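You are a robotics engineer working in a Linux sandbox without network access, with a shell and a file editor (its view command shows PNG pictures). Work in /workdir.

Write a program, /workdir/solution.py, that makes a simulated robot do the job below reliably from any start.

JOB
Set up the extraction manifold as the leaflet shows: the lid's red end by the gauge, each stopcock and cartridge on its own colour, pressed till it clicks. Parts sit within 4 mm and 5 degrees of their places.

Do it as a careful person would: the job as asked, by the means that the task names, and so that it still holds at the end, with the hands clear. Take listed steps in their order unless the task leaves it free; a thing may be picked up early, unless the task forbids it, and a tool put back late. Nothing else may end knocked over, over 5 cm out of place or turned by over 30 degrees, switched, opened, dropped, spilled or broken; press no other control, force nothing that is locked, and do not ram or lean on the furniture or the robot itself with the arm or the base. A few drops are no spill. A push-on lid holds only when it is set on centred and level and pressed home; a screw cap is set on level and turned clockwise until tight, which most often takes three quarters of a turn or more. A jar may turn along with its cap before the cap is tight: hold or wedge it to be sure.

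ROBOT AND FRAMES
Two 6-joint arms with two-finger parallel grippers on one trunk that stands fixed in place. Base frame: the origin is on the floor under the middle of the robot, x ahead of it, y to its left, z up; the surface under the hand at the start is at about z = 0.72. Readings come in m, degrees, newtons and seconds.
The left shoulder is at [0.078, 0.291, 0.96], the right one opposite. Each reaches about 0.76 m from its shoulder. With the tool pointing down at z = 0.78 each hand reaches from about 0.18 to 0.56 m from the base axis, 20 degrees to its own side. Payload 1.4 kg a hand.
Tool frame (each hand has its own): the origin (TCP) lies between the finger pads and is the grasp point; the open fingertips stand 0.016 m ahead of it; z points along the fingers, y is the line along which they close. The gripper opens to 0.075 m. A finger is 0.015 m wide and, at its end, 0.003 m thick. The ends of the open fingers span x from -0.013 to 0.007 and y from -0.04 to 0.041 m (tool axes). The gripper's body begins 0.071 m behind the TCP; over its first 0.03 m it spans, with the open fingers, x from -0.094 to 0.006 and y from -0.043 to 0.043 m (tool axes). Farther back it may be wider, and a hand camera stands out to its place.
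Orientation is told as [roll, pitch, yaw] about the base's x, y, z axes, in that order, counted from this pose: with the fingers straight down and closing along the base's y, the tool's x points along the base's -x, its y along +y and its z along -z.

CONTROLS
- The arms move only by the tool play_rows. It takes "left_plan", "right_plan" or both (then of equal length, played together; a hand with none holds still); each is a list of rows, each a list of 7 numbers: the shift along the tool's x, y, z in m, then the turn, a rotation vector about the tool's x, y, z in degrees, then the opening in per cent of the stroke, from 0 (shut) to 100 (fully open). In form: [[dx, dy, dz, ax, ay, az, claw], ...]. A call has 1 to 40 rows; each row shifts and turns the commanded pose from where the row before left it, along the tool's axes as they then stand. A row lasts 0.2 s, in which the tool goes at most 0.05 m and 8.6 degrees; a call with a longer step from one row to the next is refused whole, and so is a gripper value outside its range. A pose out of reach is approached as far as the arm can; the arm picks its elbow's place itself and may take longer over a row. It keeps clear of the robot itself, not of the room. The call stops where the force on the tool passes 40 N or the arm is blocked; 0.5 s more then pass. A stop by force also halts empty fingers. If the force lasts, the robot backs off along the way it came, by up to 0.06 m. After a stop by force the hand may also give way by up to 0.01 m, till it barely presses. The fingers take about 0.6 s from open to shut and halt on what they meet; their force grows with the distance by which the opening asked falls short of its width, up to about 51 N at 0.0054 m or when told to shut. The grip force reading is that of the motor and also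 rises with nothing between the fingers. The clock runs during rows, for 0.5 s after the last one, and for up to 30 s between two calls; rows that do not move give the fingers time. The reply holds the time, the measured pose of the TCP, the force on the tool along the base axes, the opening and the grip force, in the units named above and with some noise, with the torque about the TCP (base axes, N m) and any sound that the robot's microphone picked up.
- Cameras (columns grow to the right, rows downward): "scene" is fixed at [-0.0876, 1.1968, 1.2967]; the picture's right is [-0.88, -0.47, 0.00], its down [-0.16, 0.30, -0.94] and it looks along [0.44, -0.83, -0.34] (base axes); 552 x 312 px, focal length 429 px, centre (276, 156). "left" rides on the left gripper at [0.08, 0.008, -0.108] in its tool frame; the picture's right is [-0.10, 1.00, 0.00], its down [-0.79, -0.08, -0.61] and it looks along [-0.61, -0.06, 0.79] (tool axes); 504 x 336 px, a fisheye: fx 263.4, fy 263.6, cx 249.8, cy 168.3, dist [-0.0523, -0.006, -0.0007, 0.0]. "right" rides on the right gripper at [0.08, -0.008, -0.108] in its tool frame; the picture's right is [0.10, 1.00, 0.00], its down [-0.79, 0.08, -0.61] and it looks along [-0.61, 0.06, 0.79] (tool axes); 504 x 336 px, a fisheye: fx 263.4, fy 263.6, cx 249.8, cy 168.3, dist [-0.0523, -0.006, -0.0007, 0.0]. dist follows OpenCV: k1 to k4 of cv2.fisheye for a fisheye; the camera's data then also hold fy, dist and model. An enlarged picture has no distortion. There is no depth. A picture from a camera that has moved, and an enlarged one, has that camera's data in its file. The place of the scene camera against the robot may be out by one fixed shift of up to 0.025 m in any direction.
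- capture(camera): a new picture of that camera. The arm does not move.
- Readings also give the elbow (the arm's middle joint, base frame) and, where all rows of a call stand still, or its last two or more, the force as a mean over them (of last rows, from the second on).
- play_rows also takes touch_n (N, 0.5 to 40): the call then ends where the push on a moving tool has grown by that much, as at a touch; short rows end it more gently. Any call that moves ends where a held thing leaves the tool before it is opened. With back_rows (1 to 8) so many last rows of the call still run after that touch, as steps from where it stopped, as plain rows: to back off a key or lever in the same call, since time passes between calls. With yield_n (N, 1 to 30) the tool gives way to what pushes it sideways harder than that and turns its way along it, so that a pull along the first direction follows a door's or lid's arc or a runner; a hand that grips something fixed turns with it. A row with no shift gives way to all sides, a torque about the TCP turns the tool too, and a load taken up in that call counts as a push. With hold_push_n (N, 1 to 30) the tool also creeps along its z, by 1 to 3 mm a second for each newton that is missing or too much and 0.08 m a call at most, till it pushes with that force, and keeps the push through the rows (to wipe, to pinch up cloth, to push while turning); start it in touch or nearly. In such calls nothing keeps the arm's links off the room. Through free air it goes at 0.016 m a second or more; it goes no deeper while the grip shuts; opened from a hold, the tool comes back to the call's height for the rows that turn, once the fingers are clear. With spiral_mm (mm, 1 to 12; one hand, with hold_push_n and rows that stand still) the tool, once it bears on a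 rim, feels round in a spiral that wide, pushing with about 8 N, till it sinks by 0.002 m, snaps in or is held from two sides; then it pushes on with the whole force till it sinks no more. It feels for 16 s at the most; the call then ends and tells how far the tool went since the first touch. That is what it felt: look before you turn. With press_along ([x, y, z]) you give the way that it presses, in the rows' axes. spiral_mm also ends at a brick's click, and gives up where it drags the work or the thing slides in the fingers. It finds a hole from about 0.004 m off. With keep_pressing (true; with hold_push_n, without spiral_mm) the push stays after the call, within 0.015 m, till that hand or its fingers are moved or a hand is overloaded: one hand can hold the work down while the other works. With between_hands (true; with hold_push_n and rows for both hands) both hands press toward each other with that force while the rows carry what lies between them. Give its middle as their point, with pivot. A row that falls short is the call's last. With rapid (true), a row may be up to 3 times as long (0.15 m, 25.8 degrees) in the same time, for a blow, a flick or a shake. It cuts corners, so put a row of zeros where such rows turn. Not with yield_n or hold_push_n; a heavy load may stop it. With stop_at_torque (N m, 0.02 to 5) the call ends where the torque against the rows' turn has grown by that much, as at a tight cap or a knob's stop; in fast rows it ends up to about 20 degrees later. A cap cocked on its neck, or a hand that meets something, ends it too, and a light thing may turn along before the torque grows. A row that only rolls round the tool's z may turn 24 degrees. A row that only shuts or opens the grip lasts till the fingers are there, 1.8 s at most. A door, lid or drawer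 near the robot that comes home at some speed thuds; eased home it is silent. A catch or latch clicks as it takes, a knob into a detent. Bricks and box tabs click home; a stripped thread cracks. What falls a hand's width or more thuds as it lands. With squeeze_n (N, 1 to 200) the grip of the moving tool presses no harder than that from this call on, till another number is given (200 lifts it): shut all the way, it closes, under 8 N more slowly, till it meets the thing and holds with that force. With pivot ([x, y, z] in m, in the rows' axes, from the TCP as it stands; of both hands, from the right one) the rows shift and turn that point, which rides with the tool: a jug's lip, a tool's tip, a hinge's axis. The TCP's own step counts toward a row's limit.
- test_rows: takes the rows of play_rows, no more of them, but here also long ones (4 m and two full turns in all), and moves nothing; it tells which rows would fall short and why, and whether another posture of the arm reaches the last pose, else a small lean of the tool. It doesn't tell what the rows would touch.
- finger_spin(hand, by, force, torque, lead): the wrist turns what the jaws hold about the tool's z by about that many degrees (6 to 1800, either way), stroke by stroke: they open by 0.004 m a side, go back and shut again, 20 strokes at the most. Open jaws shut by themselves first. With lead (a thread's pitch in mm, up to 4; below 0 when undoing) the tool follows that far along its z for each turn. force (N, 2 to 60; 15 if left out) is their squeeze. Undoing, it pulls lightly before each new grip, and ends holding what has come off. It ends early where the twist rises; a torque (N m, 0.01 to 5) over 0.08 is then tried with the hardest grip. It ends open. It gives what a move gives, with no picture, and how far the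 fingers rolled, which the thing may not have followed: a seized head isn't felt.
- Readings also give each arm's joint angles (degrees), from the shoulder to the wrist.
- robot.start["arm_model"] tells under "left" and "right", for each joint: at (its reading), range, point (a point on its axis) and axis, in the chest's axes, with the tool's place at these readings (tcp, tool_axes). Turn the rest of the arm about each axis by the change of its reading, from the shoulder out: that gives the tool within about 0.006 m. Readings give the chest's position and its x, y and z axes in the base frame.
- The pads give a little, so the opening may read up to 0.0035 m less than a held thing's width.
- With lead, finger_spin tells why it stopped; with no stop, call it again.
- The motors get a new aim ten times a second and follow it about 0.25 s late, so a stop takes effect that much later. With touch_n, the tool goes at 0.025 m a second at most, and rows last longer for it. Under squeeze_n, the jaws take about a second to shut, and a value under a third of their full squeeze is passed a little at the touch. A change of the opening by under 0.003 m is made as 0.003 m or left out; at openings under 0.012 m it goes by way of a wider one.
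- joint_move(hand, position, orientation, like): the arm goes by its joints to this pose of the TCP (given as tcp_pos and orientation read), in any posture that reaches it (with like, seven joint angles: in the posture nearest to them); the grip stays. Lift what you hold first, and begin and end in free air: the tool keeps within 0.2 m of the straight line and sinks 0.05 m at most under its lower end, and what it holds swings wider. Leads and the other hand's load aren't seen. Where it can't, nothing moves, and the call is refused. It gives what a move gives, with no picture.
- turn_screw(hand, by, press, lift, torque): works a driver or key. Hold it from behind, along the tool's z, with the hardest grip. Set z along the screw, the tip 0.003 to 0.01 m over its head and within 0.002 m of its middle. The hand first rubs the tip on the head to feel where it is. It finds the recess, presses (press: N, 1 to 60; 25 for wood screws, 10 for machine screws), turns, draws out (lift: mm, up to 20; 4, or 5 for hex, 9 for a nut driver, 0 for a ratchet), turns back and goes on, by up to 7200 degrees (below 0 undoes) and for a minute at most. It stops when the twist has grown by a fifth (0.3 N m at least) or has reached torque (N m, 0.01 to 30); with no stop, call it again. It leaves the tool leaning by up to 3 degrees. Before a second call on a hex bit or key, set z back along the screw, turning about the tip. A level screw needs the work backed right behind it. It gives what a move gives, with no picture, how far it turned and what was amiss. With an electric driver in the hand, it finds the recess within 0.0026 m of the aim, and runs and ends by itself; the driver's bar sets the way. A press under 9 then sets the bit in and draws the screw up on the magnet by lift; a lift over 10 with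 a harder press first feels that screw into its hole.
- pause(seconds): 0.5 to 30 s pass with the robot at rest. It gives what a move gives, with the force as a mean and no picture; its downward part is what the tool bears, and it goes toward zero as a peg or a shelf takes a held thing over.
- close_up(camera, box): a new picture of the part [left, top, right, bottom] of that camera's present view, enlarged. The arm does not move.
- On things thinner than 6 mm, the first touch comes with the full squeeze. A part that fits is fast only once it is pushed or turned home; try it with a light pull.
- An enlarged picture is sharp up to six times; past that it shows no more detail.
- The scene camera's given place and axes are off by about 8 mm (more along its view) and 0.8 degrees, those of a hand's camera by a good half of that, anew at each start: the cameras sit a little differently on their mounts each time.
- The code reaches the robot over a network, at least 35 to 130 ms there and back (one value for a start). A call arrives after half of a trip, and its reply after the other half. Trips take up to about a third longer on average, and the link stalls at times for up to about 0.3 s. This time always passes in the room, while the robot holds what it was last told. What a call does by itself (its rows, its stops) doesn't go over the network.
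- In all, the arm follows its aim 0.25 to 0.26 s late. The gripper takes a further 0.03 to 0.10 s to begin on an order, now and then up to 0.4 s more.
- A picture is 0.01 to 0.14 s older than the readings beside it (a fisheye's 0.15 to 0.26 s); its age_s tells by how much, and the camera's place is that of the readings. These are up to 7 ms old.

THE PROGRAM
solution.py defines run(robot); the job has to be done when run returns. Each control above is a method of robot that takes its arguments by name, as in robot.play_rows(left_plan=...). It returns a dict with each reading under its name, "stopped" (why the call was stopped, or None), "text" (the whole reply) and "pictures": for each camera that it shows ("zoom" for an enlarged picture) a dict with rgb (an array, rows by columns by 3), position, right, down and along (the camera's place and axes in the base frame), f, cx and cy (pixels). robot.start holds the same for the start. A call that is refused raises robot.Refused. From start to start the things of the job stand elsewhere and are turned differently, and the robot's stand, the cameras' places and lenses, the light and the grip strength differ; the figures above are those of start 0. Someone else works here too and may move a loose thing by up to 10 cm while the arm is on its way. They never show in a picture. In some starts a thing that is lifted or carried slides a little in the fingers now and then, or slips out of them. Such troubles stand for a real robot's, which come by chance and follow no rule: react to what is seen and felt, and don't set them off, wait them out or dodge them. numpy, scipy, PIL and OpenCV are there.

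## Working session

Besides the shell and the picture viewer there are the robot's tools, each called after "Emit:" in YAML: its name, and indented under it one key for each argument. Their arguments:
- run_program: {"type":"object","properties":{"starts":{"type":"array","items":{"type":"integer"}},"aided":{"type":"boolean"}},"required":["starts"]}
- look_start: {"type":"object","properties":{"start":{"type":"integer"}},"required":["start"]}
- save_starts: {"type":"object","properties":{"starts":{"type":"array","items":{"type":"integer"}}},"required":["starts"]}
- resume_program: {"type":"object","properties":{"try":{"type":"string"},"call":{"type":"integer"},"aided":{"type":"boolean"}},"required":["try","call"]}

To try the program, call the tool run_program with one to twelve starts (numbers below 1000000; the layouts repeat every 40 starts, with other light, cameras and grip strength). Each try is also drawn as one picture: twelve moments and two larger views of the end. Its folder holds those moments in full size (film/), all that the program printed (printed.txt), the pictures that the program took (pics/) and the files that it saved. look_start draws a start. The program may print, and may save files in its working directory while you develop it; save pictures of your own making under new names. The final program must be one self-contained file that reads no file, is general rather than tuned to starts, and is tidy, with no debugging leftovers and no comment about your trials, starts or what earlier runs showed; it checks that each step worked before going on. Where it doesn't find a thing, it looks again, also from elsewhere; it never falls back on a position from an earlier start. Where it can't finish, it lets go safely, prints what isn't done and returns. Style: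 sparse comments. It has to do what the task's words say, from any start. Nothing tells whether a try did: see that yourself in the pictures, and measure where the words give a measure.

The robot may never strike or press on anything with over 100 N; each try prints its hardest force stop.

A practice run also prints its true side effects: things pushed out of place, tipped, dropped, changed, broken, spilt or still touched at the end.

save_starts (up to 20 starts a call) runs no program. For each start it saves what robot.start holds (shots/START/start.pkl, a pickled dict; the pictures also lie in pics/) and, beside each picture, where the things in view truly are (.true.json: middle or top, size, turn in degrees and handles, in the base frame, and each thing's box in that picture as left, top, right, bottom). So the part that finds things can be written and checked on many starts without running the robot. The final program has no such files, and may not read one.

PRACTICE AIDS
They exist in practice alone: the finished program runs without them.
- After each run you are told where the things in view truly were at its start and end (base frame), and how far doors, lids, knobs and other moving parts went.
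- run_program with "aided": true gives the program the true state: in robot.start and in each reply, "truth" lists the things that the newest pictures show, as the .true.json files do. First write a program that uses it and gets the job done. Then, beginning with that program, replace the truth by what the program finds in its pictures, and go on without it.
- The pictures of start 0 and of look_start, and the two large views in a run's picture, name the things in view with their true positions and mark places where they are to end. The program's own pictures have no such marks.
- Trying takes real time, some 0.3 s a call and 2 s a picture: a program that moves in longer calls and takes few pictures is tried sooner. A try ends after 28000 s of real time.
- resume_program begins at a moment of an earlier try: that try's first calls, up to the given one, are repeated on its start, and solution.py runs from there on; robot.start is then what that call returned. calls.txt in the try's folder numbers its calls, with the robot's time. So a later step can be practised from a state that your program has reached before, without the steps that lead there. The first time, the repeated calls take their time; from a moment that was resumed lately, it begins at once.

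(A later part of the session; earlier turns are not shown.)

```bash
cd /workdir; W=1100 python3 sm.py 028; grep -h "SAYS" runs/028_start*/log.txt | sed 's/^\[[0-9]*\] //' | sed 's/[0-9.-]\+/N/g' | cut -c1-110 | sort | uniq -c | sort -rn; grep -c "heard: snap" runs/028_start*/log.txt
```

```text
S32: |c02@42 l30^,,,,,*OK |v05@112 l30^.*OK |v05@156 l30^.*OK |v05@194 l30^.*OK |v05@237 l15^.*OK |v05@284 l45^.*OK |v05@326 l45^.*OK |l02@369 r50^ l30^OK |rs05@498 r80^.* l30^.OK |os05@604 l80^.* l30^.* l30^.* l30^.OK |ys05@784 r-180^ r80 l90^.* l30^.OK |gs05@931 l80^.* l45^.* l30^..OK |bs05@1131 r55^.* l55^.OK |ps05@1228 r0^.* l45^. <stopped in row 4 (left hand)> <stopped in row 5 (left hand)>OK |rc05@1332 r-42^.OK |oc05@1379 r70 r-60^.OK |yc05@1449 r90^. <stopped in row 4 (right hand>OK |gc05@1498 r80^.OK |bc05@1539 r-42^ l62 [is not where it was]? l62^.OK |pc05@1639 r-42^ l70^.OK END@1738 cpu178
S33: |c02@41 l0^,,,,,*OK |v05@109 r45^.*OK |v05@157 l30^.*OK |v05@210 l30^.*OK |v05@253 l30^.*OK |v05@285 l30^.*OK |v05@320 l30^.*OK |l02@366 r50 r30^ r50^OK |rs05@499 r70^.* r30^.* r30^.* r30^.OK |os05@678 r62^.* l30^..OK |ys05@808 r70^......* l45^.OK |gs05@978 l-180^ l62^ l70^.* l30^.OK |bs05@1147 r90^.* l45^.OK |ps05@1274 r-180^ l55 l70^.* l30^.OK |rc05@1414 r-30^.OK |oc05@1475 r-50^.OK |yc05@1537 r80^.OK |gc05@1592 r132 [is not where it was]?? r-60^.* l-50^.OK |bc05@1769 r-42^.* l-50 [fingers landed on some]? r-42^.* l-50^.OK |pc05@1988 r-30^.* l-50^.OK END@2136 cpu189
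S34: |c02@41 l0^,,,,,*OK |v05@110 l15^.*OK |v05@153 l15^.*OK |v05@185 l30^.*OK |v05@226 l30^.*OK |v05@266 l30^.*OK |v05@307 l30^.*OK |l02@351 r50^ <stopped in row 6 (right hand> [left fingers]? r50^ l-10^OK |rs05@518 r-50^.* l30^.OK |os05@616 l-180^ l62 l70^..* l15^.OK |ys05@754 r70^.* l15^.OK |gs05@851 r70^.* l15^......OK |bs05@1009 l-180^ l62 l70^.* l15^.OK |ps05@1131 r-50^.* l15^.OK |rc05@1220 l-50^.OK |oc05@1274 r132^ l-42^.OK |yc05@1346 l-42^.OK |gc05@1392 r-42^.* l-42^.OK |bc05@1494 r-50^.OK |pc05@1560 r-42^.OK END@1627 cpu172
S35: |c02@40 l30^,,,,,*OK |v05@112 l15^.*OK |v05@170 l15^.*OK |v05@222 l15^.*OK |v05@254 l30^.*OK |v05@298 l30^.*OK |v05@349 l30^.*OK |l02@393 r30^ r50^OK |rs05@509 r-180^ l70^.* r30^.OK |os05@638 l70^.* l30^.OK |ys05@742 r90^..* l30^..OK |gs05@879 r90^.* l30^.OK |bs05@995 l30^.OK |ps05@1056 r80 r70^.* l15^.OK |rc05@1159 r80^.OK |oc05@1217 r-50^.OK |yc05@1273 l-50^.OK |gc05@1319 r-50^.* l-30^.OK |bc05@1416 r-42^.* l-42^.OK |pc05@1513 r-42^.* l-30^.OK END@1618 cpu168
S36: |c02@42 l0^,,,,,*OK |v05@122 l0^......*OK |v05@211 l0^.*OK |v05@255 l0^.*OK |v05@302 l15^.*OK |v05@343 l15^.*OK |v05@390 l15^.*OK |l02@435 r55^ l0^OK |rs05@567 r-50^.* l0^.OK |os05@661 l-180^ l62^.* l0^.OK |ys05@791 r80^.* l0^.OK |gs05@884 r90^.* l15^.OK |bs05@978 r90^.* l15^.OK |ps05@1079 r70^.* l55^.OK |rc05@1190 l-42^..OK |oc05@1249 r80^.OK |yc05@1297 l-42^..OK |gc05@1349 l-60^.OK |bc05@1400 r-42^.* l-42^.OK |pc05@1498? r105 [fingers landed on some]? r105 [fingers landed on some]? r120 [fingers landed on some]? r105 [fingers landed on some]? r105 [fingers landed on some]? r105 [fingers landed on some]? r105 [fingers landed on some]? r90^ l62^.OK END@1848 cpu184
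S37: |c02@41 [can't be reached] |c02@41 [can't be reached] |c42@41 [can't be reached]? l20^,,,,,*OK |v05@166 l0^.*OK |v05@215 l15^.*OK |v05@262 l15^.*OK |v05@300 l30^.*OK |v05@343 l30^.*OK |v05@379 l30^.*OK |l02@419 [can't be reached] |l02@419 [can't be reached] |l42@419 [can't be reached]? r55^ l20^OK |rs05@580 l-75^ l-60^.* l15^.OK |os05@708 l90^.* l30^.OK |ys05@804 r-60^.* l15^..OK |gs05@933 l-60^.* l30^.OK |bs05@1037 l90^.* l55 l30^.* l30^.* l30^..OK |ps05@1247 l62 l30^.OK |rc05@1323 l-42^.OK |oc05@1371 r-50^..* l-42^.OK |yc05@1468 l-30^.OK |gc05@1526 r-75^ l62^.OK |bc05@1628 r-75^ l62^.OK |pc05@1712 r-50^ l62^.OK END@1816 cpu175
S38: |c02@43 l30^,,,,,*OK |v05@125 l15^.*OK |v05@172 l15^.*OK |v05@209 l15^.*OK |v05@256 l30^.*OK |v05@298 l15^.*OK |v05@336 l30^.*OK |l02@385 r55^ l20^OK |rs05@511 l-180 r-180^ l55 l70^.* l0^.OK |os05@650 r-50^.* l30^....OK |ys05@783 r70^.* l15^.OK |gs05@887 r70^.* l30^.OK |bs05@1000 r-75^ r-50^.* l30^..OK |ps05@1142 r-50 [is not where it was]? r-50^.* l30^....OK |rc05@1312 l-42^..OK |oc05@1374 r70^.OK |yc05@1427 l-30^.OK |gc05@1484 r90^. <stopped in row 4 (right hand>OK |bc05@1537 r-50 r90^ l-42^.OK |pc05@1650 r-42^.* l-42^.OK END@1778 cpu177
S39: |c02@43 l40^,,,,,*OK |v05@127 l45^.*OK |v05@182 l45^.*OK |v05@227 l45^.*OK |v05@277 l45^.*OK |v05@331 l45^.*OK |v05@378 l45^.*OK |l02@434 r40^ l55^OK |rs05@582???? r-90^ r55 r62^.* l30^.OK |os05@772 r90^.OK |ys05@843 r70^.* l45^. <stopped in row 4 (left hand)> <stopped in row 7 (left hand)>OK |gs05@962 r-60^ r62 r70^ l-50 r80^.* l70^. <stopped in row 10 (left hand>OK |bs05@1218 r80^......OK |ps05@1358 r80 [is not where it was]??????? [is nowhere to be seen] |ps05@1528??????? [is nowhere to be seen] |ps46@1693??????? [is nowhere to be seen] |ps34@1854??????? [is nowhere to be seen] |rc05@2025 r-75^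 l62^......... |oc05@2430 r-42^ l62^ !!    raise TimeoutError('limit') !!TimeoutError: limit END@2502 cpu234
S101: |c02@41 l0^,,,,,*OK |v05@118 l0^.*OK |v05@167 l0^.*OK |v05@216 l0^.*OK |v05@257 l15^.*OK |v05@296 l15^.*OK |v05@334 l15^.*OK |l02@371 [can't be reached] |l02@371 [can't be reached] |l42@371 [can't be reached]? l55^OK |rs05@513 r-60^.* l30^.OK |os05@612 r-60^.* l30^.OK |ys05@704 r90^.. [did not go right down] l80 l70^.* l30^.OK |gs05@904 r80^.* l15^.OK |bs05@998 [can't be reached] |ps05@998 r-75 r-105^ [can't be set down with] |bs05@1036 [can't be reached] |ps05@1036? r-180^ l80^..* l15^..OK |bs46@1193 [can't be reached]? l-75^ l-60^.* l15^.OK |rc05@1379 r105^ l62^.OK |oc05@1478 r-42^.OK |yc05@1536 l-42^.OK |gc05@1596 r-50^.* l-42^.OK |bc05@1676 r-30^.* l-42^.OK |pc05@1782 l-30^.OK END@1858 cpu200
S102: |c02@44 l20^,,,,,*OK |v05@119 l15^.*OK |v05@172 l30^.*OK |v05@213 l30^.*OK |v05@258 l30^..*OK |v05@311 l30^.*OK |v05@358 l30^.*OK |l02@403 l30^OK |rs05@537 l-180^ l70^.* l0^.OK |os05@671 l62^.* l0^.OK |ys05@783 r80^.* l15^.OK |gs05@896 l70^.* l15^.OK |bs05@996 l15^..OK |ps05@1069 r62^.* l30^..OK |rc05@1195? l-75^.OK |oc05@1254 l-75^.OK |yc05@1304 l-42^.OK |gc05@1366 r120^ l-42^.OK |bc05@1441 l-42^.OK |pc05@1497 l62^.OK END@1569 cpu138
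S268: |c02@42 l40^,,,,,*OK |v05@116 l15^.*OK |v05@167 l15^.*OK |v05@216 l15^.*OK |v05@255 l30^.*OK |v05@297 l30^.*OK |v05@337 l45^.*OK |l02@374 [can't be reached] |l02@374 [can't be reached] |l42@374 [can't be reached]? r50^ l20^OK |rs05@572 r90^.* l15^.OK |os05@667 l-60^.* l15^..OK |ys05@782 r80^.* l45 l30^.OK |gs05@879 l70^..* l55^..OK |bs05@1031 r-75^ r55^.* l30^...OK |ps05@1178 r15^.* l45^....OK |rc05@1324 r-42^ l-42 [is not where it was]? l-42^.OK |oc05@1422????? r90^. <stopped in row 4 (right hand>OK |yc05@1536 l-42^.OK |gc05@1594?? r120^ l-42^.OK |bc05@1737 r-42^ l-60 [is not where it was]? l-60^.OK |pc05@1839 r-42^ l70^.OK END@1940 cpu176
S269: |c02@41 l10^,,,,,*OK |v05@111 l0^.*OK |v05@154 l0^.*OK |v05@191 l0^.*OK |v05@232 l15^.*OK |v05@279 l15^.*OK |v05@318 l30^.*OK |l02@355 [can't be reached] |l02@355 [can't be reached] |l42@355 [can't be reached]? r55^ l0^OK |rs05@530 r70^.* l30^.OK |os05@624 l-60^.* l15^.OK |ys05@700 r-180^ r80^.* l30^..OK |gs05@832 r90^.* l30^.OK |bs05@930 r80^.* l15^.OK |ps05@1028 r-90^ l55 l62^. <left hand out of reach, appr> [did not click]. <left hand out of reach, appr> [did not click] l62^. <left hand out of reach, appr> [did not click]. <left hand out of reach, appr> [did not click] l80^.OK |rc05@1332 l-42^.OK |oc05@1377 r-42^ l62 [is not where it was]? l62^.OK |yc05@1476 l-50^.OK |gc05@1532 r-75^ l-42^..OK |bc05@1616 r-42^.OK |pc05@1674 r-50^.OK END@1735 cpu179
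    137 SAYS heard: snap
     17 SAYS left hand out of reach, approached as far as the arm can: row N (row N: the arm would meet the robot's bo
      5 SAYS stopped in row N (left hand): the arm was blocked; the commanded pose is now the measured one
      3 SAYS stopped in row N (right hand): the arm was blocked; the commanded pose is now the measured one
      1 SAYS stopped in row N (right hand): the held thing left the tool; the commanded pose is now the measured one
runs/028_start101/log.txt:12
runs/028_start102/log.txt:12
runs/028_start268/log.txt:12
runs/028_start269/log.txt:12
runs/028_start32/log.txt:12
runs/028_start33/log.txt:12
runs/028_start34/log.txt:12
runs/028_start35/log.txt:12
runs/028_start36/log.txt:12
runs/028_start37/log.txt:12
runs/028_start38/log.txt:12
runs/028_start39/log.txt:5
```

```bash
cd /workdir; ls; wc -l src/*; cat lg.sh; W=1100 python3 sm.py 028 39
```

```text
build.py
cache
dev.py
e1.py
e130.py
e131.py
e2.py
e3.py
e4.py
e5.py
e6.py
ed.py
exp
lay.py
lg.sh
m1.txt
m2.txt
mock.py
mont.py
mv.py
old
pics
plan.py
runs
scatter.py
shots
sm.py
solution.py
src
src_022
src_023
src_028
start0
t100.py
t101.py
t102.py
t103.py
t104.py
t105.py
t106.py
t107.py
t108.py
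t109.py
t110.py
t111.py
t112.py
t113.py
t114.py
t115.py
t116.py
t117.py
t118.py
t44.py
t45.py
t46.py
t47.py
t50.py
t51.py
t52.py
t53.py
t54.py
t55.py
t56.py
t57.py
t58.py
t59.py
t60.py
t61.py
t62.py
t63.py
t64.py
t65.py
t70.py
t71.py
t72.py
t73.py
t74.py
t75.py
t76.py
t80.py
t81.py
t82.py
t83.py
t84.py
t85.py
t90.py
t91.py
t92.py
t93.py
t94.py
t95.py
t96.py
t97.py
t98.py
t99.py
v
   212 src/10_base.py
   304 src/20_arm.py
   220 src/30_view.py
   147 src/35_shapes.py
    50 src/36_models.py
   257 src/40_fit.py
   178 src/50_find.py
   173 src/60_space.py
   173 src/62_grips.py
   193 src/64_routes.py
   140 src/70_bench.py
   310 src/72_eyes.py
   394 src/75_hands.py
   187 src/80_job.py
   151 src/90_dev.py
  3089 total
#!/bin/bash
# lg.sh RUN START FROM TO [grep -v pattern]
awk -v a=$3 -v b=$4 '{t=substr($1,2,length($1)-2)+0; if(t>=a&&t<=b) print}' /workdir/runs/$1_start$2/log.txt | grep -v "so far\|${5:-nudge\|arrived}" | sed 's/  */ /g; s/\[ /[/g; s/ \]/]/g' | cut -c1-${W:-170}
S39: |c02@43 l40^,,,,,*OK |v05@127 l45^.*OK |v05@182 l45^.*OK |v05@227 l45^.*OK |v05@277 l45^.*OK |v05@331 l45^.*OK |v05@378 l45^.*OK |l02@434 r40^ l55^OK |rs05@582???? r-90^ r55 r62^.* l30^.OK |os05@772 r90^.OK |ys05@843 r70^.* l45^. <stopped in row 4 (left hand)> <stopped in row 7 (left hand)>OK |gs05@962 r-60^ r62 r70^ l-50 r80^.* l70^. <stopped in row 10 (left hand>OK |bs05@1218 r80^......OK |ps05@1358 r80 [is not where it was]??????? [is nowhere to be seen] |ps05@1528??????? [is nowhere to be seen] |ps46@1693??????? [is nowhere to be seen] |ps34@1854??????? [is nowhere to be seen] |rc05@2025 r-75^ l62^......... |oc05@2430 r-42^ l62^ !!    raise TimeoutError('limit') !!TimeoutError: limit END@2502 cpu234
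```

```bash
cd /workdir; cat src/80_job.py
```

```text
# ---------------------------------------------------------------- the job

STEPS = ("carrier", "vial", "lid", "stopcock", "cartridge")
FLOOR = 0.009


class Job(Hands):
    def need(self, kind, colour=UNKNOWN):
        """The thing as it is known; one that hasn't been seen yet counts as lost."""
        if not self.the(kind, colour):
            self.things.append(Thing(kind, flat(0.45, 0, TABLE, 0), colour, lost=True))
        return self.the(kind, colour)

    def found(self, kind):
        if self.need(kind).lost:
            self.search(self.the(kind))
        return self.the(kind)

    def take_stock(self):
        self.survey()
        for kind in SIGNS:
            try:
                self.found(kind)
            except (Failed, self.robot.Refused):
                self.things.remove(self.the(kind))

    def vacant(self, stations, thing):
        return [s for s in stations if all(norm(t.at() - s.pose[:3, 3]) > 0.012 for t in self.others(thing) if t.kind in LYING)]

    def port(self, colour):
        return Station(self.the("lid"), flat(row(0.035)[colour], 0, 0.023, 0), 0.009, 1)

    def stops(self, thing):
        """Handy places to set the thing down for a new grip: its rack's holes, its port, or across the tank's rim."""
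        rack = self.the(thing.kind + " rack")
        if thing.kind == "lid":
            return [Station(self.the("tank"), flat(x, 0, 0.118, yaw * DEG), 0, 0.5)
                    for x in (-0.05, 0, 0.05) for yaw in range(0, 360, 15) if 25 < yaw % 180 < 155]
        holes = [Station(rack, flat(x, 0, SEAT[thing.kind], 0), SUNK[thing.kind], 1) for x in row(0.04) if rack and not rack.lost]
        return self.vacant(holes, thing) + ([self.port(thing.colour)] if thing.kind == "stopcock" else [])

    def spots(self, thing):
        return self.stops(thing) + free_spots(thing, self.space(thing), 36)

    def refuges(self, thing, cost=0.0):
        """Where to leave a thing that can't go to its goal; at worst on its end, to fall over."""
        spots = [replace(s, cost=s.cost + cost) for s in self.spots(thing)]
        return spots + [Station(None, pose(None, s.pose[:3, 3]), 0, cost + 30) for s in spots if not s.upright]

    def plan(self, thing, goals, whim, limit):
        legs = []
        for relays in self.stops, self.spots:
            if not legs or legs[0].cost > 10 + whim:
                legs += filter(None, [route(thing, goals, lambda: relays(thing), self.arms, self.space(thing), whim, limit)])
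        if not legs:
            raise Stuck(f"the {thing} can't be reached")
        return legs[-1]

    def holder(self, thing):
        return next((arm for arm in self.arms if arm.held is thing), None)

    def carry(self, thing, goals, mishaps, whim, limit):
        """One leg of the thing's way. After a mishap with the thing in hand, it is tried again or set down in turn."""
        aims, cost = goals if mishaps % 2 else [], 10
        if not self.holder(thing):
            leg = self.pick(thing, lambda: self.plan(thing, goals, whim, limit))
            aims, cost = goals if leg.station in goals else [leg.station], leg.cost + 6
        self.put(self.holder(thing), aims + self.refuges(thing, cost))

    def catch_up(self, thing, goals):
        """Finds the thing again, and whatever else has to be known to move it."""
        for host in [t for t in self.things if t.lost and t.kind in SIGNS and t is not thing]:
            with suppress(Stuck):
                self.search(host)
            for t in self.stack(host):
                t.lost = False
        if thing.lost:
            self.search(thing, goals + self.stops(thing))

    def move(self, thing, shoves, limit):
        """Takes the thing to its place, in as many legs as it takes; tells whether it got there.

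        Where all its grips cost more than the limit it is shoved first, so many times at most."""
        note("==", thing, shoves, limit)
        goals, mishaps, troubled, stuck = self.goals(thing), 0, False, False
        for count in range(10 + 2 * shoves):
            try:
                if troubled:
                    self.recover()
                troubled = False
                self.catch_up(thing, goals)
                if any(goal.holds(thing) for goal in goals):
                    thing.fast |= thing.kind in WEIGHT
                    note_checkpoint(self, thing)
                    return True
                if stuck:
                    self.shove(self.best_shove(thing))
                    shoves, stuck = shoves - 1, False
                else:
                    if thing.kind == "stopcock" and count > 1:
                        goals[-1].cost *= 0.6
                    self.carry(thing, goals, mishaps, 0.6 * max(mishaps, count - 3), limit)
            except Stuck as trouble:
                note("STUCK", trouble)
                if stuck or not shoves or thing.lost:
                    break
                stuck = True
            except (Failed, self.robot.Refused) as trouble:
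                note("TROUBLE", trouble, thing.centre)
                mishaps, troubled, stuck = mishaps + 1, True, False
        self.let_go()
        return any(goal.holds(thing) for goal in goals)

    def let_go(self):
        """Sets down whatever is still held; at worst right where it is."""
        for last in False, False, True:
            with suppress(Failed, self.robot.Refused):
                self.recover()
                for arm in self.arms:
                    if arm.held and last:
                        thing, arm.held = arm.held, None
                        arm.rise(TABLE + 0.002 - thing.corners[:, 2].min())
                        thing.lost, arm.weight = True, 0.0
                        self.recover()
                    elif arm.held:
                        self.put(arm, self.refuges(arm.held))

    # -- the leaflet's steps

    def goals(self, thing):
        if thing.kind == "carrier":
            return [Station(self.found("tank"), flat(0, 0, FLOOR + drop, yaw), 0.118 - FLOOR - drop, 100 * drop, drop=drop)
                    for drop in (0, 0.01, 0.02, 0.03) for yaw in (0, math.pi)]
        if thing.kind == "vial":
            return self.vacant([Station(self.the("carrier"), flat(x, 0, 0.004, 0), 0.063) for x in row(0.035)], thing)[:2]
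        if thing.kind == "lid":
            return [Station(self.the("tank"), flat(0, 0, LID_SEAT, 0), 0.009)]
        if thing.kind == "stopcock":
            port = replace(self.port(thing.colour), cost=0, clicks=True)
            return [replace(port, free_turn=False), replace(port, cost=12)]
        return [Station(self.the("stopcock", thing.colour), flat(0, 0, 0.032, 0), 0.009, clicks=True)]

    def members(self, kind):
        if kind == "vial":
            self.found("vial rack")
            return [t for t in self.things if t.kind == "vial"]
        return [self.need(kind, colour) for colour in (range(6) if kind in PARTS else [UNKNOWN])]

    def place(self, things):
        """Brings all these things to their places, the easy ones first."""
        for shoves, daring in (0, 1), (0, 1), (4, 1.3), (3, 99):
            things = [t for t in things if not self.move(t, shoves, daring * (5 if t.kind in LYING else 2.2))]
        if things:
            raise Failed("not in place: " + ", ".join(map(str, things)))

    def lid_is_home(self):
        lid = self.the("lid")
        for _ in range(3):
            with suppress(Failed, self.robot.Refused):
                self.recover()
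                self.catch_up(lid, [])
                self.secure_lid(lid)
                return True
        self.seat_lid(lid)
        lid.lost = False
        return False

    def park(self):
        self.let_go()
        for arm in self.arms:
            with suppress(Failed, self.robot.Refused):
                self.travel(arm, RETREATS[1], STROKE)


def run(robot):
    job, steps, home = Job(robot), list(STEPS), True
    try:
        job.take_stock()
        while steps:
            job.place(job.members(steps[0]))
            if steps.pop(0) in PARTS:
                home = job.lid_is_home()
        print("The manifold is set up." if home else "All parts are on, but the lid is not seen to lie level in the tank.")
    except (Failed, robot.Refused) as trouble:
        print(f"Stopped ({trouble}). Steps not done: {', '.join(steps)}.")
    finally:
        job.park()
```

```bash
cd /workdir; W=190 ./lg.sh 028 39 570 1400 | head -150
```

```text
[570] push left [-0. -1. -0.01] tool z [0.61 0.37 -0.7] x [-0.75 0.57 -0.35] gap 0.009 [19.31 56.57 59.34 27.74 62.18 -91.22]
[571] urged 0 4.473 -2.641
[572] urged 0 7.495 -0.4343
[574] urged 0 9.748 1.282
[575] urged 0 10.31 1.967
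[576] urged 1.5 11.67 1.706
[577] urged 3 13.32 1.809
[578] urged 4.5 14.01 1.756
[582] fit58 lid lid q0.73 [-1.47 -0.36 0.56] [0.03 0.22 -0.12]
[582] LID True [-4.27 -2.39 3.08] [-0.69 0.31 -0.24]
[582] CHECKPOINT lid call 362 cpu 57 wall 1008
[582] == red stopcock 0 5
[582] watch left -0.5608
[582] travel left 36 [16.26 61.6 38.77 81.31 62.2 112.84]
[594] watch left -0.2157
[594] travel left 15 [18.24 48.33 59.45 74.92 67.2 19.12]
[599] watch right -0.2773
[599] travel right 18 [49.75 7.31 127.56 17.99 105.92 -92.91]
[604] fit59 search red stopcock q0.13 0.32/14 0.18/24 0.00/26 [-36.44 -128.84 9.42] [0.15 0.06 171.37]
[604] watch left -0.3964
[604] travel left 16 [11.12 50.47 68.99 77.36 52.78 104.96]
[609] watch left -0.2658
[609] travel left 12 [11.53 19.57 112.17 49.55 57.75 41.91]
[613] watch right -0.2265
[613] travel right 5 [60.01 5.31 121.28 35.92 103.16 -66.53]
[615] fit60 search red stopcock q0.18 0.22/24 [-33.93 -165.93 7.91] [0.03 -0.07 -151.61]
[615] watch left -2.795
[615] travel right 16 [25. -22. 112. 75. 90. 0.]
[620] travel left 11 [17.79 40.45 82.02 28.64 76.83 111.95]
[623] watch left -0.2378
[623] travel left 10 [2.61 58.48 54.01 65.69 50.45 64.59]
[626] watch right -0.2993
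[626] travel right 18 [38.29 26.93 101.91 21.65 100.47 -103.27]
[631] fit61 search red stopcock q0.20 0.23/25 [151.6 131.97 129.37] [0.15 -0.12 -59.39]
[631] watch right -0.2419
[631] travel right 9 [16.31 34.96 77.13 80.94 92.32 -99.19]
[635] watch right -0.2653
[635] travel right 9 [60.25 35.53 96.11 72.22 122.43 -80.54]
[638] watch right -0.2984
[638] travel right 16 [26.48 -6.41 127.45 52.45 99.5 -25.37]
[643] fit62 search red stopcock q0.78 0.81/28 0.85/29 0.82/29 [-115.63 -235.47 -14.32] [59.56 -73.2 54.6]
[643] leg right 13.43 tilt -90 [11.4 3.05 0.] w0.0047 to None [0.44 0.01 0.73]
[643] travel right 6 [27.71 21.64 129.74 21.63 97.66 -47.07]
[650] fit63 spot red stopcock q0.69 [0.43 1.82 -0.86] [2.15 6.55 -0.49]
[652] fit64 spot red stopcock q0.76 0.76/166 0.78/167 [0.37 -0.89 1.11] [0.23 -0.46 -0.09]
[652] aimed 0 [-0.41 -0.75] [0.33 -0.24 0.08]
[655] aimed 1 [0.22 -0.18] [0.57 -0.24 0.02]
[658] shut 0.0032 [-0.73 -0. -1.01] -0.8231
[660] fit65 hold red stopcock q0.54 [0.14 1.35 0.83] [-2.57 -15.95 -0.1]
[660] seat 0.6268 None -120 0
[660] travel right 26 [30.31 51.91 91.27 15.53 75.54 62.15]
[669] lowered [1.14 0.14 -0.05]
[672] leave 0 -0.05 -0.1 -0.3 -2
[674] leg right 6.66 tilt 55 [10.62 6.13 35.67] w0.013 to stopcock rack [0.42 -0.13 0.73]
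[674] travel right 30 [59.45 57.97 76.41 45.81 124.5 -90.67]
[681] fit66 spot red stopcock q0.85 [-0.68 0.79 -0.96] [-27.82 15.92 -0.14]
[681] leg right 6.964 tilt 62 [12.35 -0. 41.9] w0.013 to stopcock rack [0.42 -0.13 0.73]
[681] travel right 3 [58.6 58.31 72.69 50.92 117.71 -91.5]
[686] fit67 spot red stopcock q0.82 0.82/193 0.85/181 [0.55 0.01 0.17] [-0.81 0.65 0.07]
[686] aimed 0 [0.07 -0.33] [0.09 0.15 0.05]
[688] aimed 0 [0.75 0.96] [0.61 -0.16 0.05]
[691] shut 0.0118 [0.13 -0. -0.93] -0.2704
[692] fit68 hold red stopcock q0.82 [0.72 -0.35 -0.38] [-7.2 5.86 0.68]
[692] seat 0.3035 stopcock rack 135 0
[692] travel right 30 [20.82 28.75 152. -61.52 77.33 -6.53]
[700] watch left 0.2655
[700] travel left 13 [20.15 39.2 86.97 43.65 43.85 6.06]
[704] fit69 sight red stopcock q0.76 0.74/156 0.82/131 [0.21 0.07 -0.02] [1.1 0.48 -25.85]
[704] fit69 sight stopcock rack q0.82 0.79/282 0.88/212 [0.99 -0.76 0.39] [-0.02 -0.3 -0.07]
[710] aimed 4 [0.15 -0.17] [-1.18 -0.12 1.28]
[710] fit70 sight red stopcock q0.75 0.74/158 0.80/118 [0.24 0.24 0.01] [-0.25 -0.01 0.85]
[710] fit70 sight stopcock rack q0.84 0.80/301 0.91/208 [0.7 0.6 0.13] [0.01 -0.14 0.16]
[710] aimed 0 [0.28 0.23] [-0.96 -0.26 1.44]
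[712] dipped [-2.08 -0.28 -3.56]
[714] PECK stopcock stopcock rack 0 [-2.53 -0.77 -10.66]
[715] lowered [-1.21 -1.17 -1.03]
[718] leave 0 -0.05 -0.1 -0.3 -2
[720] fit71 sight red stopcock q0.59 0.59/169 0.60/183 [-1.89 0.32 0.38] [0.31 0.33 -2.26]
[720] fit71 sight stopcock rack q0.78 0.72/266 0.86/245 [-2.12 0.14 0.11] [0.1 0.24 0.23]
[720] SEATED red stopcock [-0.58 -0.09 0.08] [-0.22 -0.02 -2.5]
[720] leg left 1.866 tilt 30 [-2.53 -9.46 39.53] w0.013 to lid [0.61 0.13 0.85]
[720] travel right 15 [25. -22. 112. 75. 90. 0.]
[725] travel left 17 [46.77 54.82 62.25 38.56 71.76 -33.59]
[729] fit72 spot red stopcock q0.53 [-1.04 1.01 1.83] [-0.68 0.92 -2.82]
[732] fit73 spot red stopcock q0.53 0.54/223 0.53/230 [-0.73 0.05 1.68] [-0.37 0.06 -0.17]
[734] aimed 1 [0.5 0.53] [0.13 -0.03 -0.05]
[736] aimed 1 [0.03 -0.47] [0.04 0.35 -0.27]
[741] shut 0.012 [2.8 -0. 0.97] 0.6732
[743] fit74 hold red stopcock q0.55 [0.04 -2.65 2.13] [1.32 1.2 -1.73]
[743] seat 1.888 lid 0 0
[743] travel left 17 [17.81 50.16 52.58 44.56 93.98 5.24]
[748] watch right 0.2678
[748] travel right 19 [28.52 17.92 107.41 -0.07 71.94 -109.4]
[753] fit75 sight red stopcock q0.56 0.78/73 0.48/174 [-0.39 0.27 0.28] [-0.45 -0.59 0.7]
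[753] fit75 sight lid q0.69 0.73/410 0.67/538 [-0.84 -1.41 2.23] [0.15 0.18 -0.17]
[753] seat 1.675 lid 0 0
[753] travel left 3 [18.01 51.67 48.99 47.49 93.9 4.49]
[756] watch right 0.5908
[756] fit76 sight red stopcock q0.54 0.72/76 0.47/171 [-1.08 0.26 0.77] [0.23 0.01 -0.72]
[756] fit76 sight lid q0.69 0.74/418 0.66/543 [-0.78 0.13 1.42] [-0.21 0.18 0.15]
[758] aimed 1 [-0.2 0.01] [0.29 0. -0.6]
[760] dipped [-0.01 -0.29 -1.06]
[762] PECK stopcock lid 0 [-0.39 0.25 -9.65]
[763] press 8 12.53 [-0.71 -0.05 -0.97] None
[764] press 14 12.77 [-2.71 0.25 -3.48] None
[766] SAYS heard: snap
[766] press 18 12.81 [-4.2 0.83 -5.5] None
[770] leave 0 -0.05 -0.1 -0.3 -2
[772] CHECKPOINT red stopcock call 463 cpu 80 wall 1274
[772] == orange stopcock 0 5
[772] leg right 10.45 tilt 90 [8.91 -8.91 36.5] w0.013 to lid [0.61 0.1 0.85]
[772] travel left 13 [25. -22. 112. 75. 90. 0.]
[780] travel right 16 [39.29 72.98 35.01 63.56 96.48 -53.88]
[787] anchored right True [-0.16 -0.28 0.33 -0. 0.1 -0.24]
[791] fit77 spot orange stopcock q0.77 [-0.11 -0.4 -0.03] [0.24 -0.22 1.89]
[795] fit78 spot orange stopcock q0.78 0.79/216 0.79/214 [-0.5 0.1 -0.5] [0.01 -0.01 -0.09]
[797] aimed 1 [0.35 0.45] [0.18 -0.11 -0.55]
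[803] aimed 2 [1.71 1.75] [0.24 -0.25 -0.25]
[807] shut 0.0117 [-2.7 -0. -0.96] -0.3406
[810] fit79 hold orange stopcock q0.72 [-0.33 -1.89 1.56] [0.96 -11.97 -0.3]
[810] seat 0.1972 lid -52.5 0
[810] travel right 28 [45.63 61.65 74.4 -45.4 131.85 0.7]
[818] watch left 0.08161
[818] travel left 21 [-8.1 15.01 107.33 22.16 42.99 -110.49]
[823] fit80 sight orange stopcock q0.63 0.42/116 0.82/142 [-0.2 -0.13 -0.15] [-0.19 0.53 -0.25]
[823] fit80 sight lid q0.67 0.66/522 0.69/284 [0.8 -1.84 -0.25] [0.09 0.44 -0.15]
[829] aimed 3 [-0.2 0.2] [-0.98 0.98 0.31]
[829] fit81 sight orange stopcock q0.49 0.25/141 0.78/123 [0.98 0.1 0.54] [-0.03 -0.06 -1.16]
[829] fit81 sight lid q0.72 0.70/560 0.77/269 [1.59 -0.9 0.26] [-0.04 0.01 0.12]
[834] aimed 3 [0.04 0.02] [-0.23 1.61 0.37]
[836] dipped [0.44 -0.44 0.11]
[838] SAYS heard: snap
[838] PECK stopcock lid 0 [0.15 -0.29 -10.98]
[839] lowered [0.39 0.02 -0.03]
[842] leave 0 -0.05 -0.1 -0.3 -2
[843] CHECKPOINT orange stopcock call 497 cpu 89 wall 1381
[843] == yellow stopcock 0 5
[843] leg right 8.342 tilt 70 [10.49 -6.06 40.38] w0.013 to lid [0.61 0.06 0.85]
[843] travel right 35 [-35.26 42.59 98.11 44.4 71.1 80.03]
[854] fit82 spot yellow stopcock q0.85 [1.28 -0.81 0.85] [-2.37 -3.91 0.81]
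[856] fit83 spot yellow stopcock q0.86 0.87/217 0.88/216 [0.85 -0.46 -0.1] [-0.04 -0.03 -0.12]
[859] aimed 3 [-0.1 -0.37] [0.26 -0.03 -0.]
[862] aimed 1 [0.6 -0.24] [0.17 -0.17 0.11]
[865] shut 0.0116 [0.83 0. -2.17] 0.05204
[866] fit84 hold yellow stopcock q0.84 [-0.13 -0.35 0.81] [2.36 4.25 0.5]
[866] seat 0.2562 lid -22.5 0
[866] travel right 34 [31.98 47.09 82.06 -19.32 85.15 -0.54]
[875] watch left 0.3538
[875] travel left 5 [13.01 3.72 110.9 20.73 73.83 -85.61]
[877] fit85 sight yellow stopcock q0.73 0.76/126 0.72/141 [2.74 2.39 0.32] [-0.74 0.53 -0.1]
```

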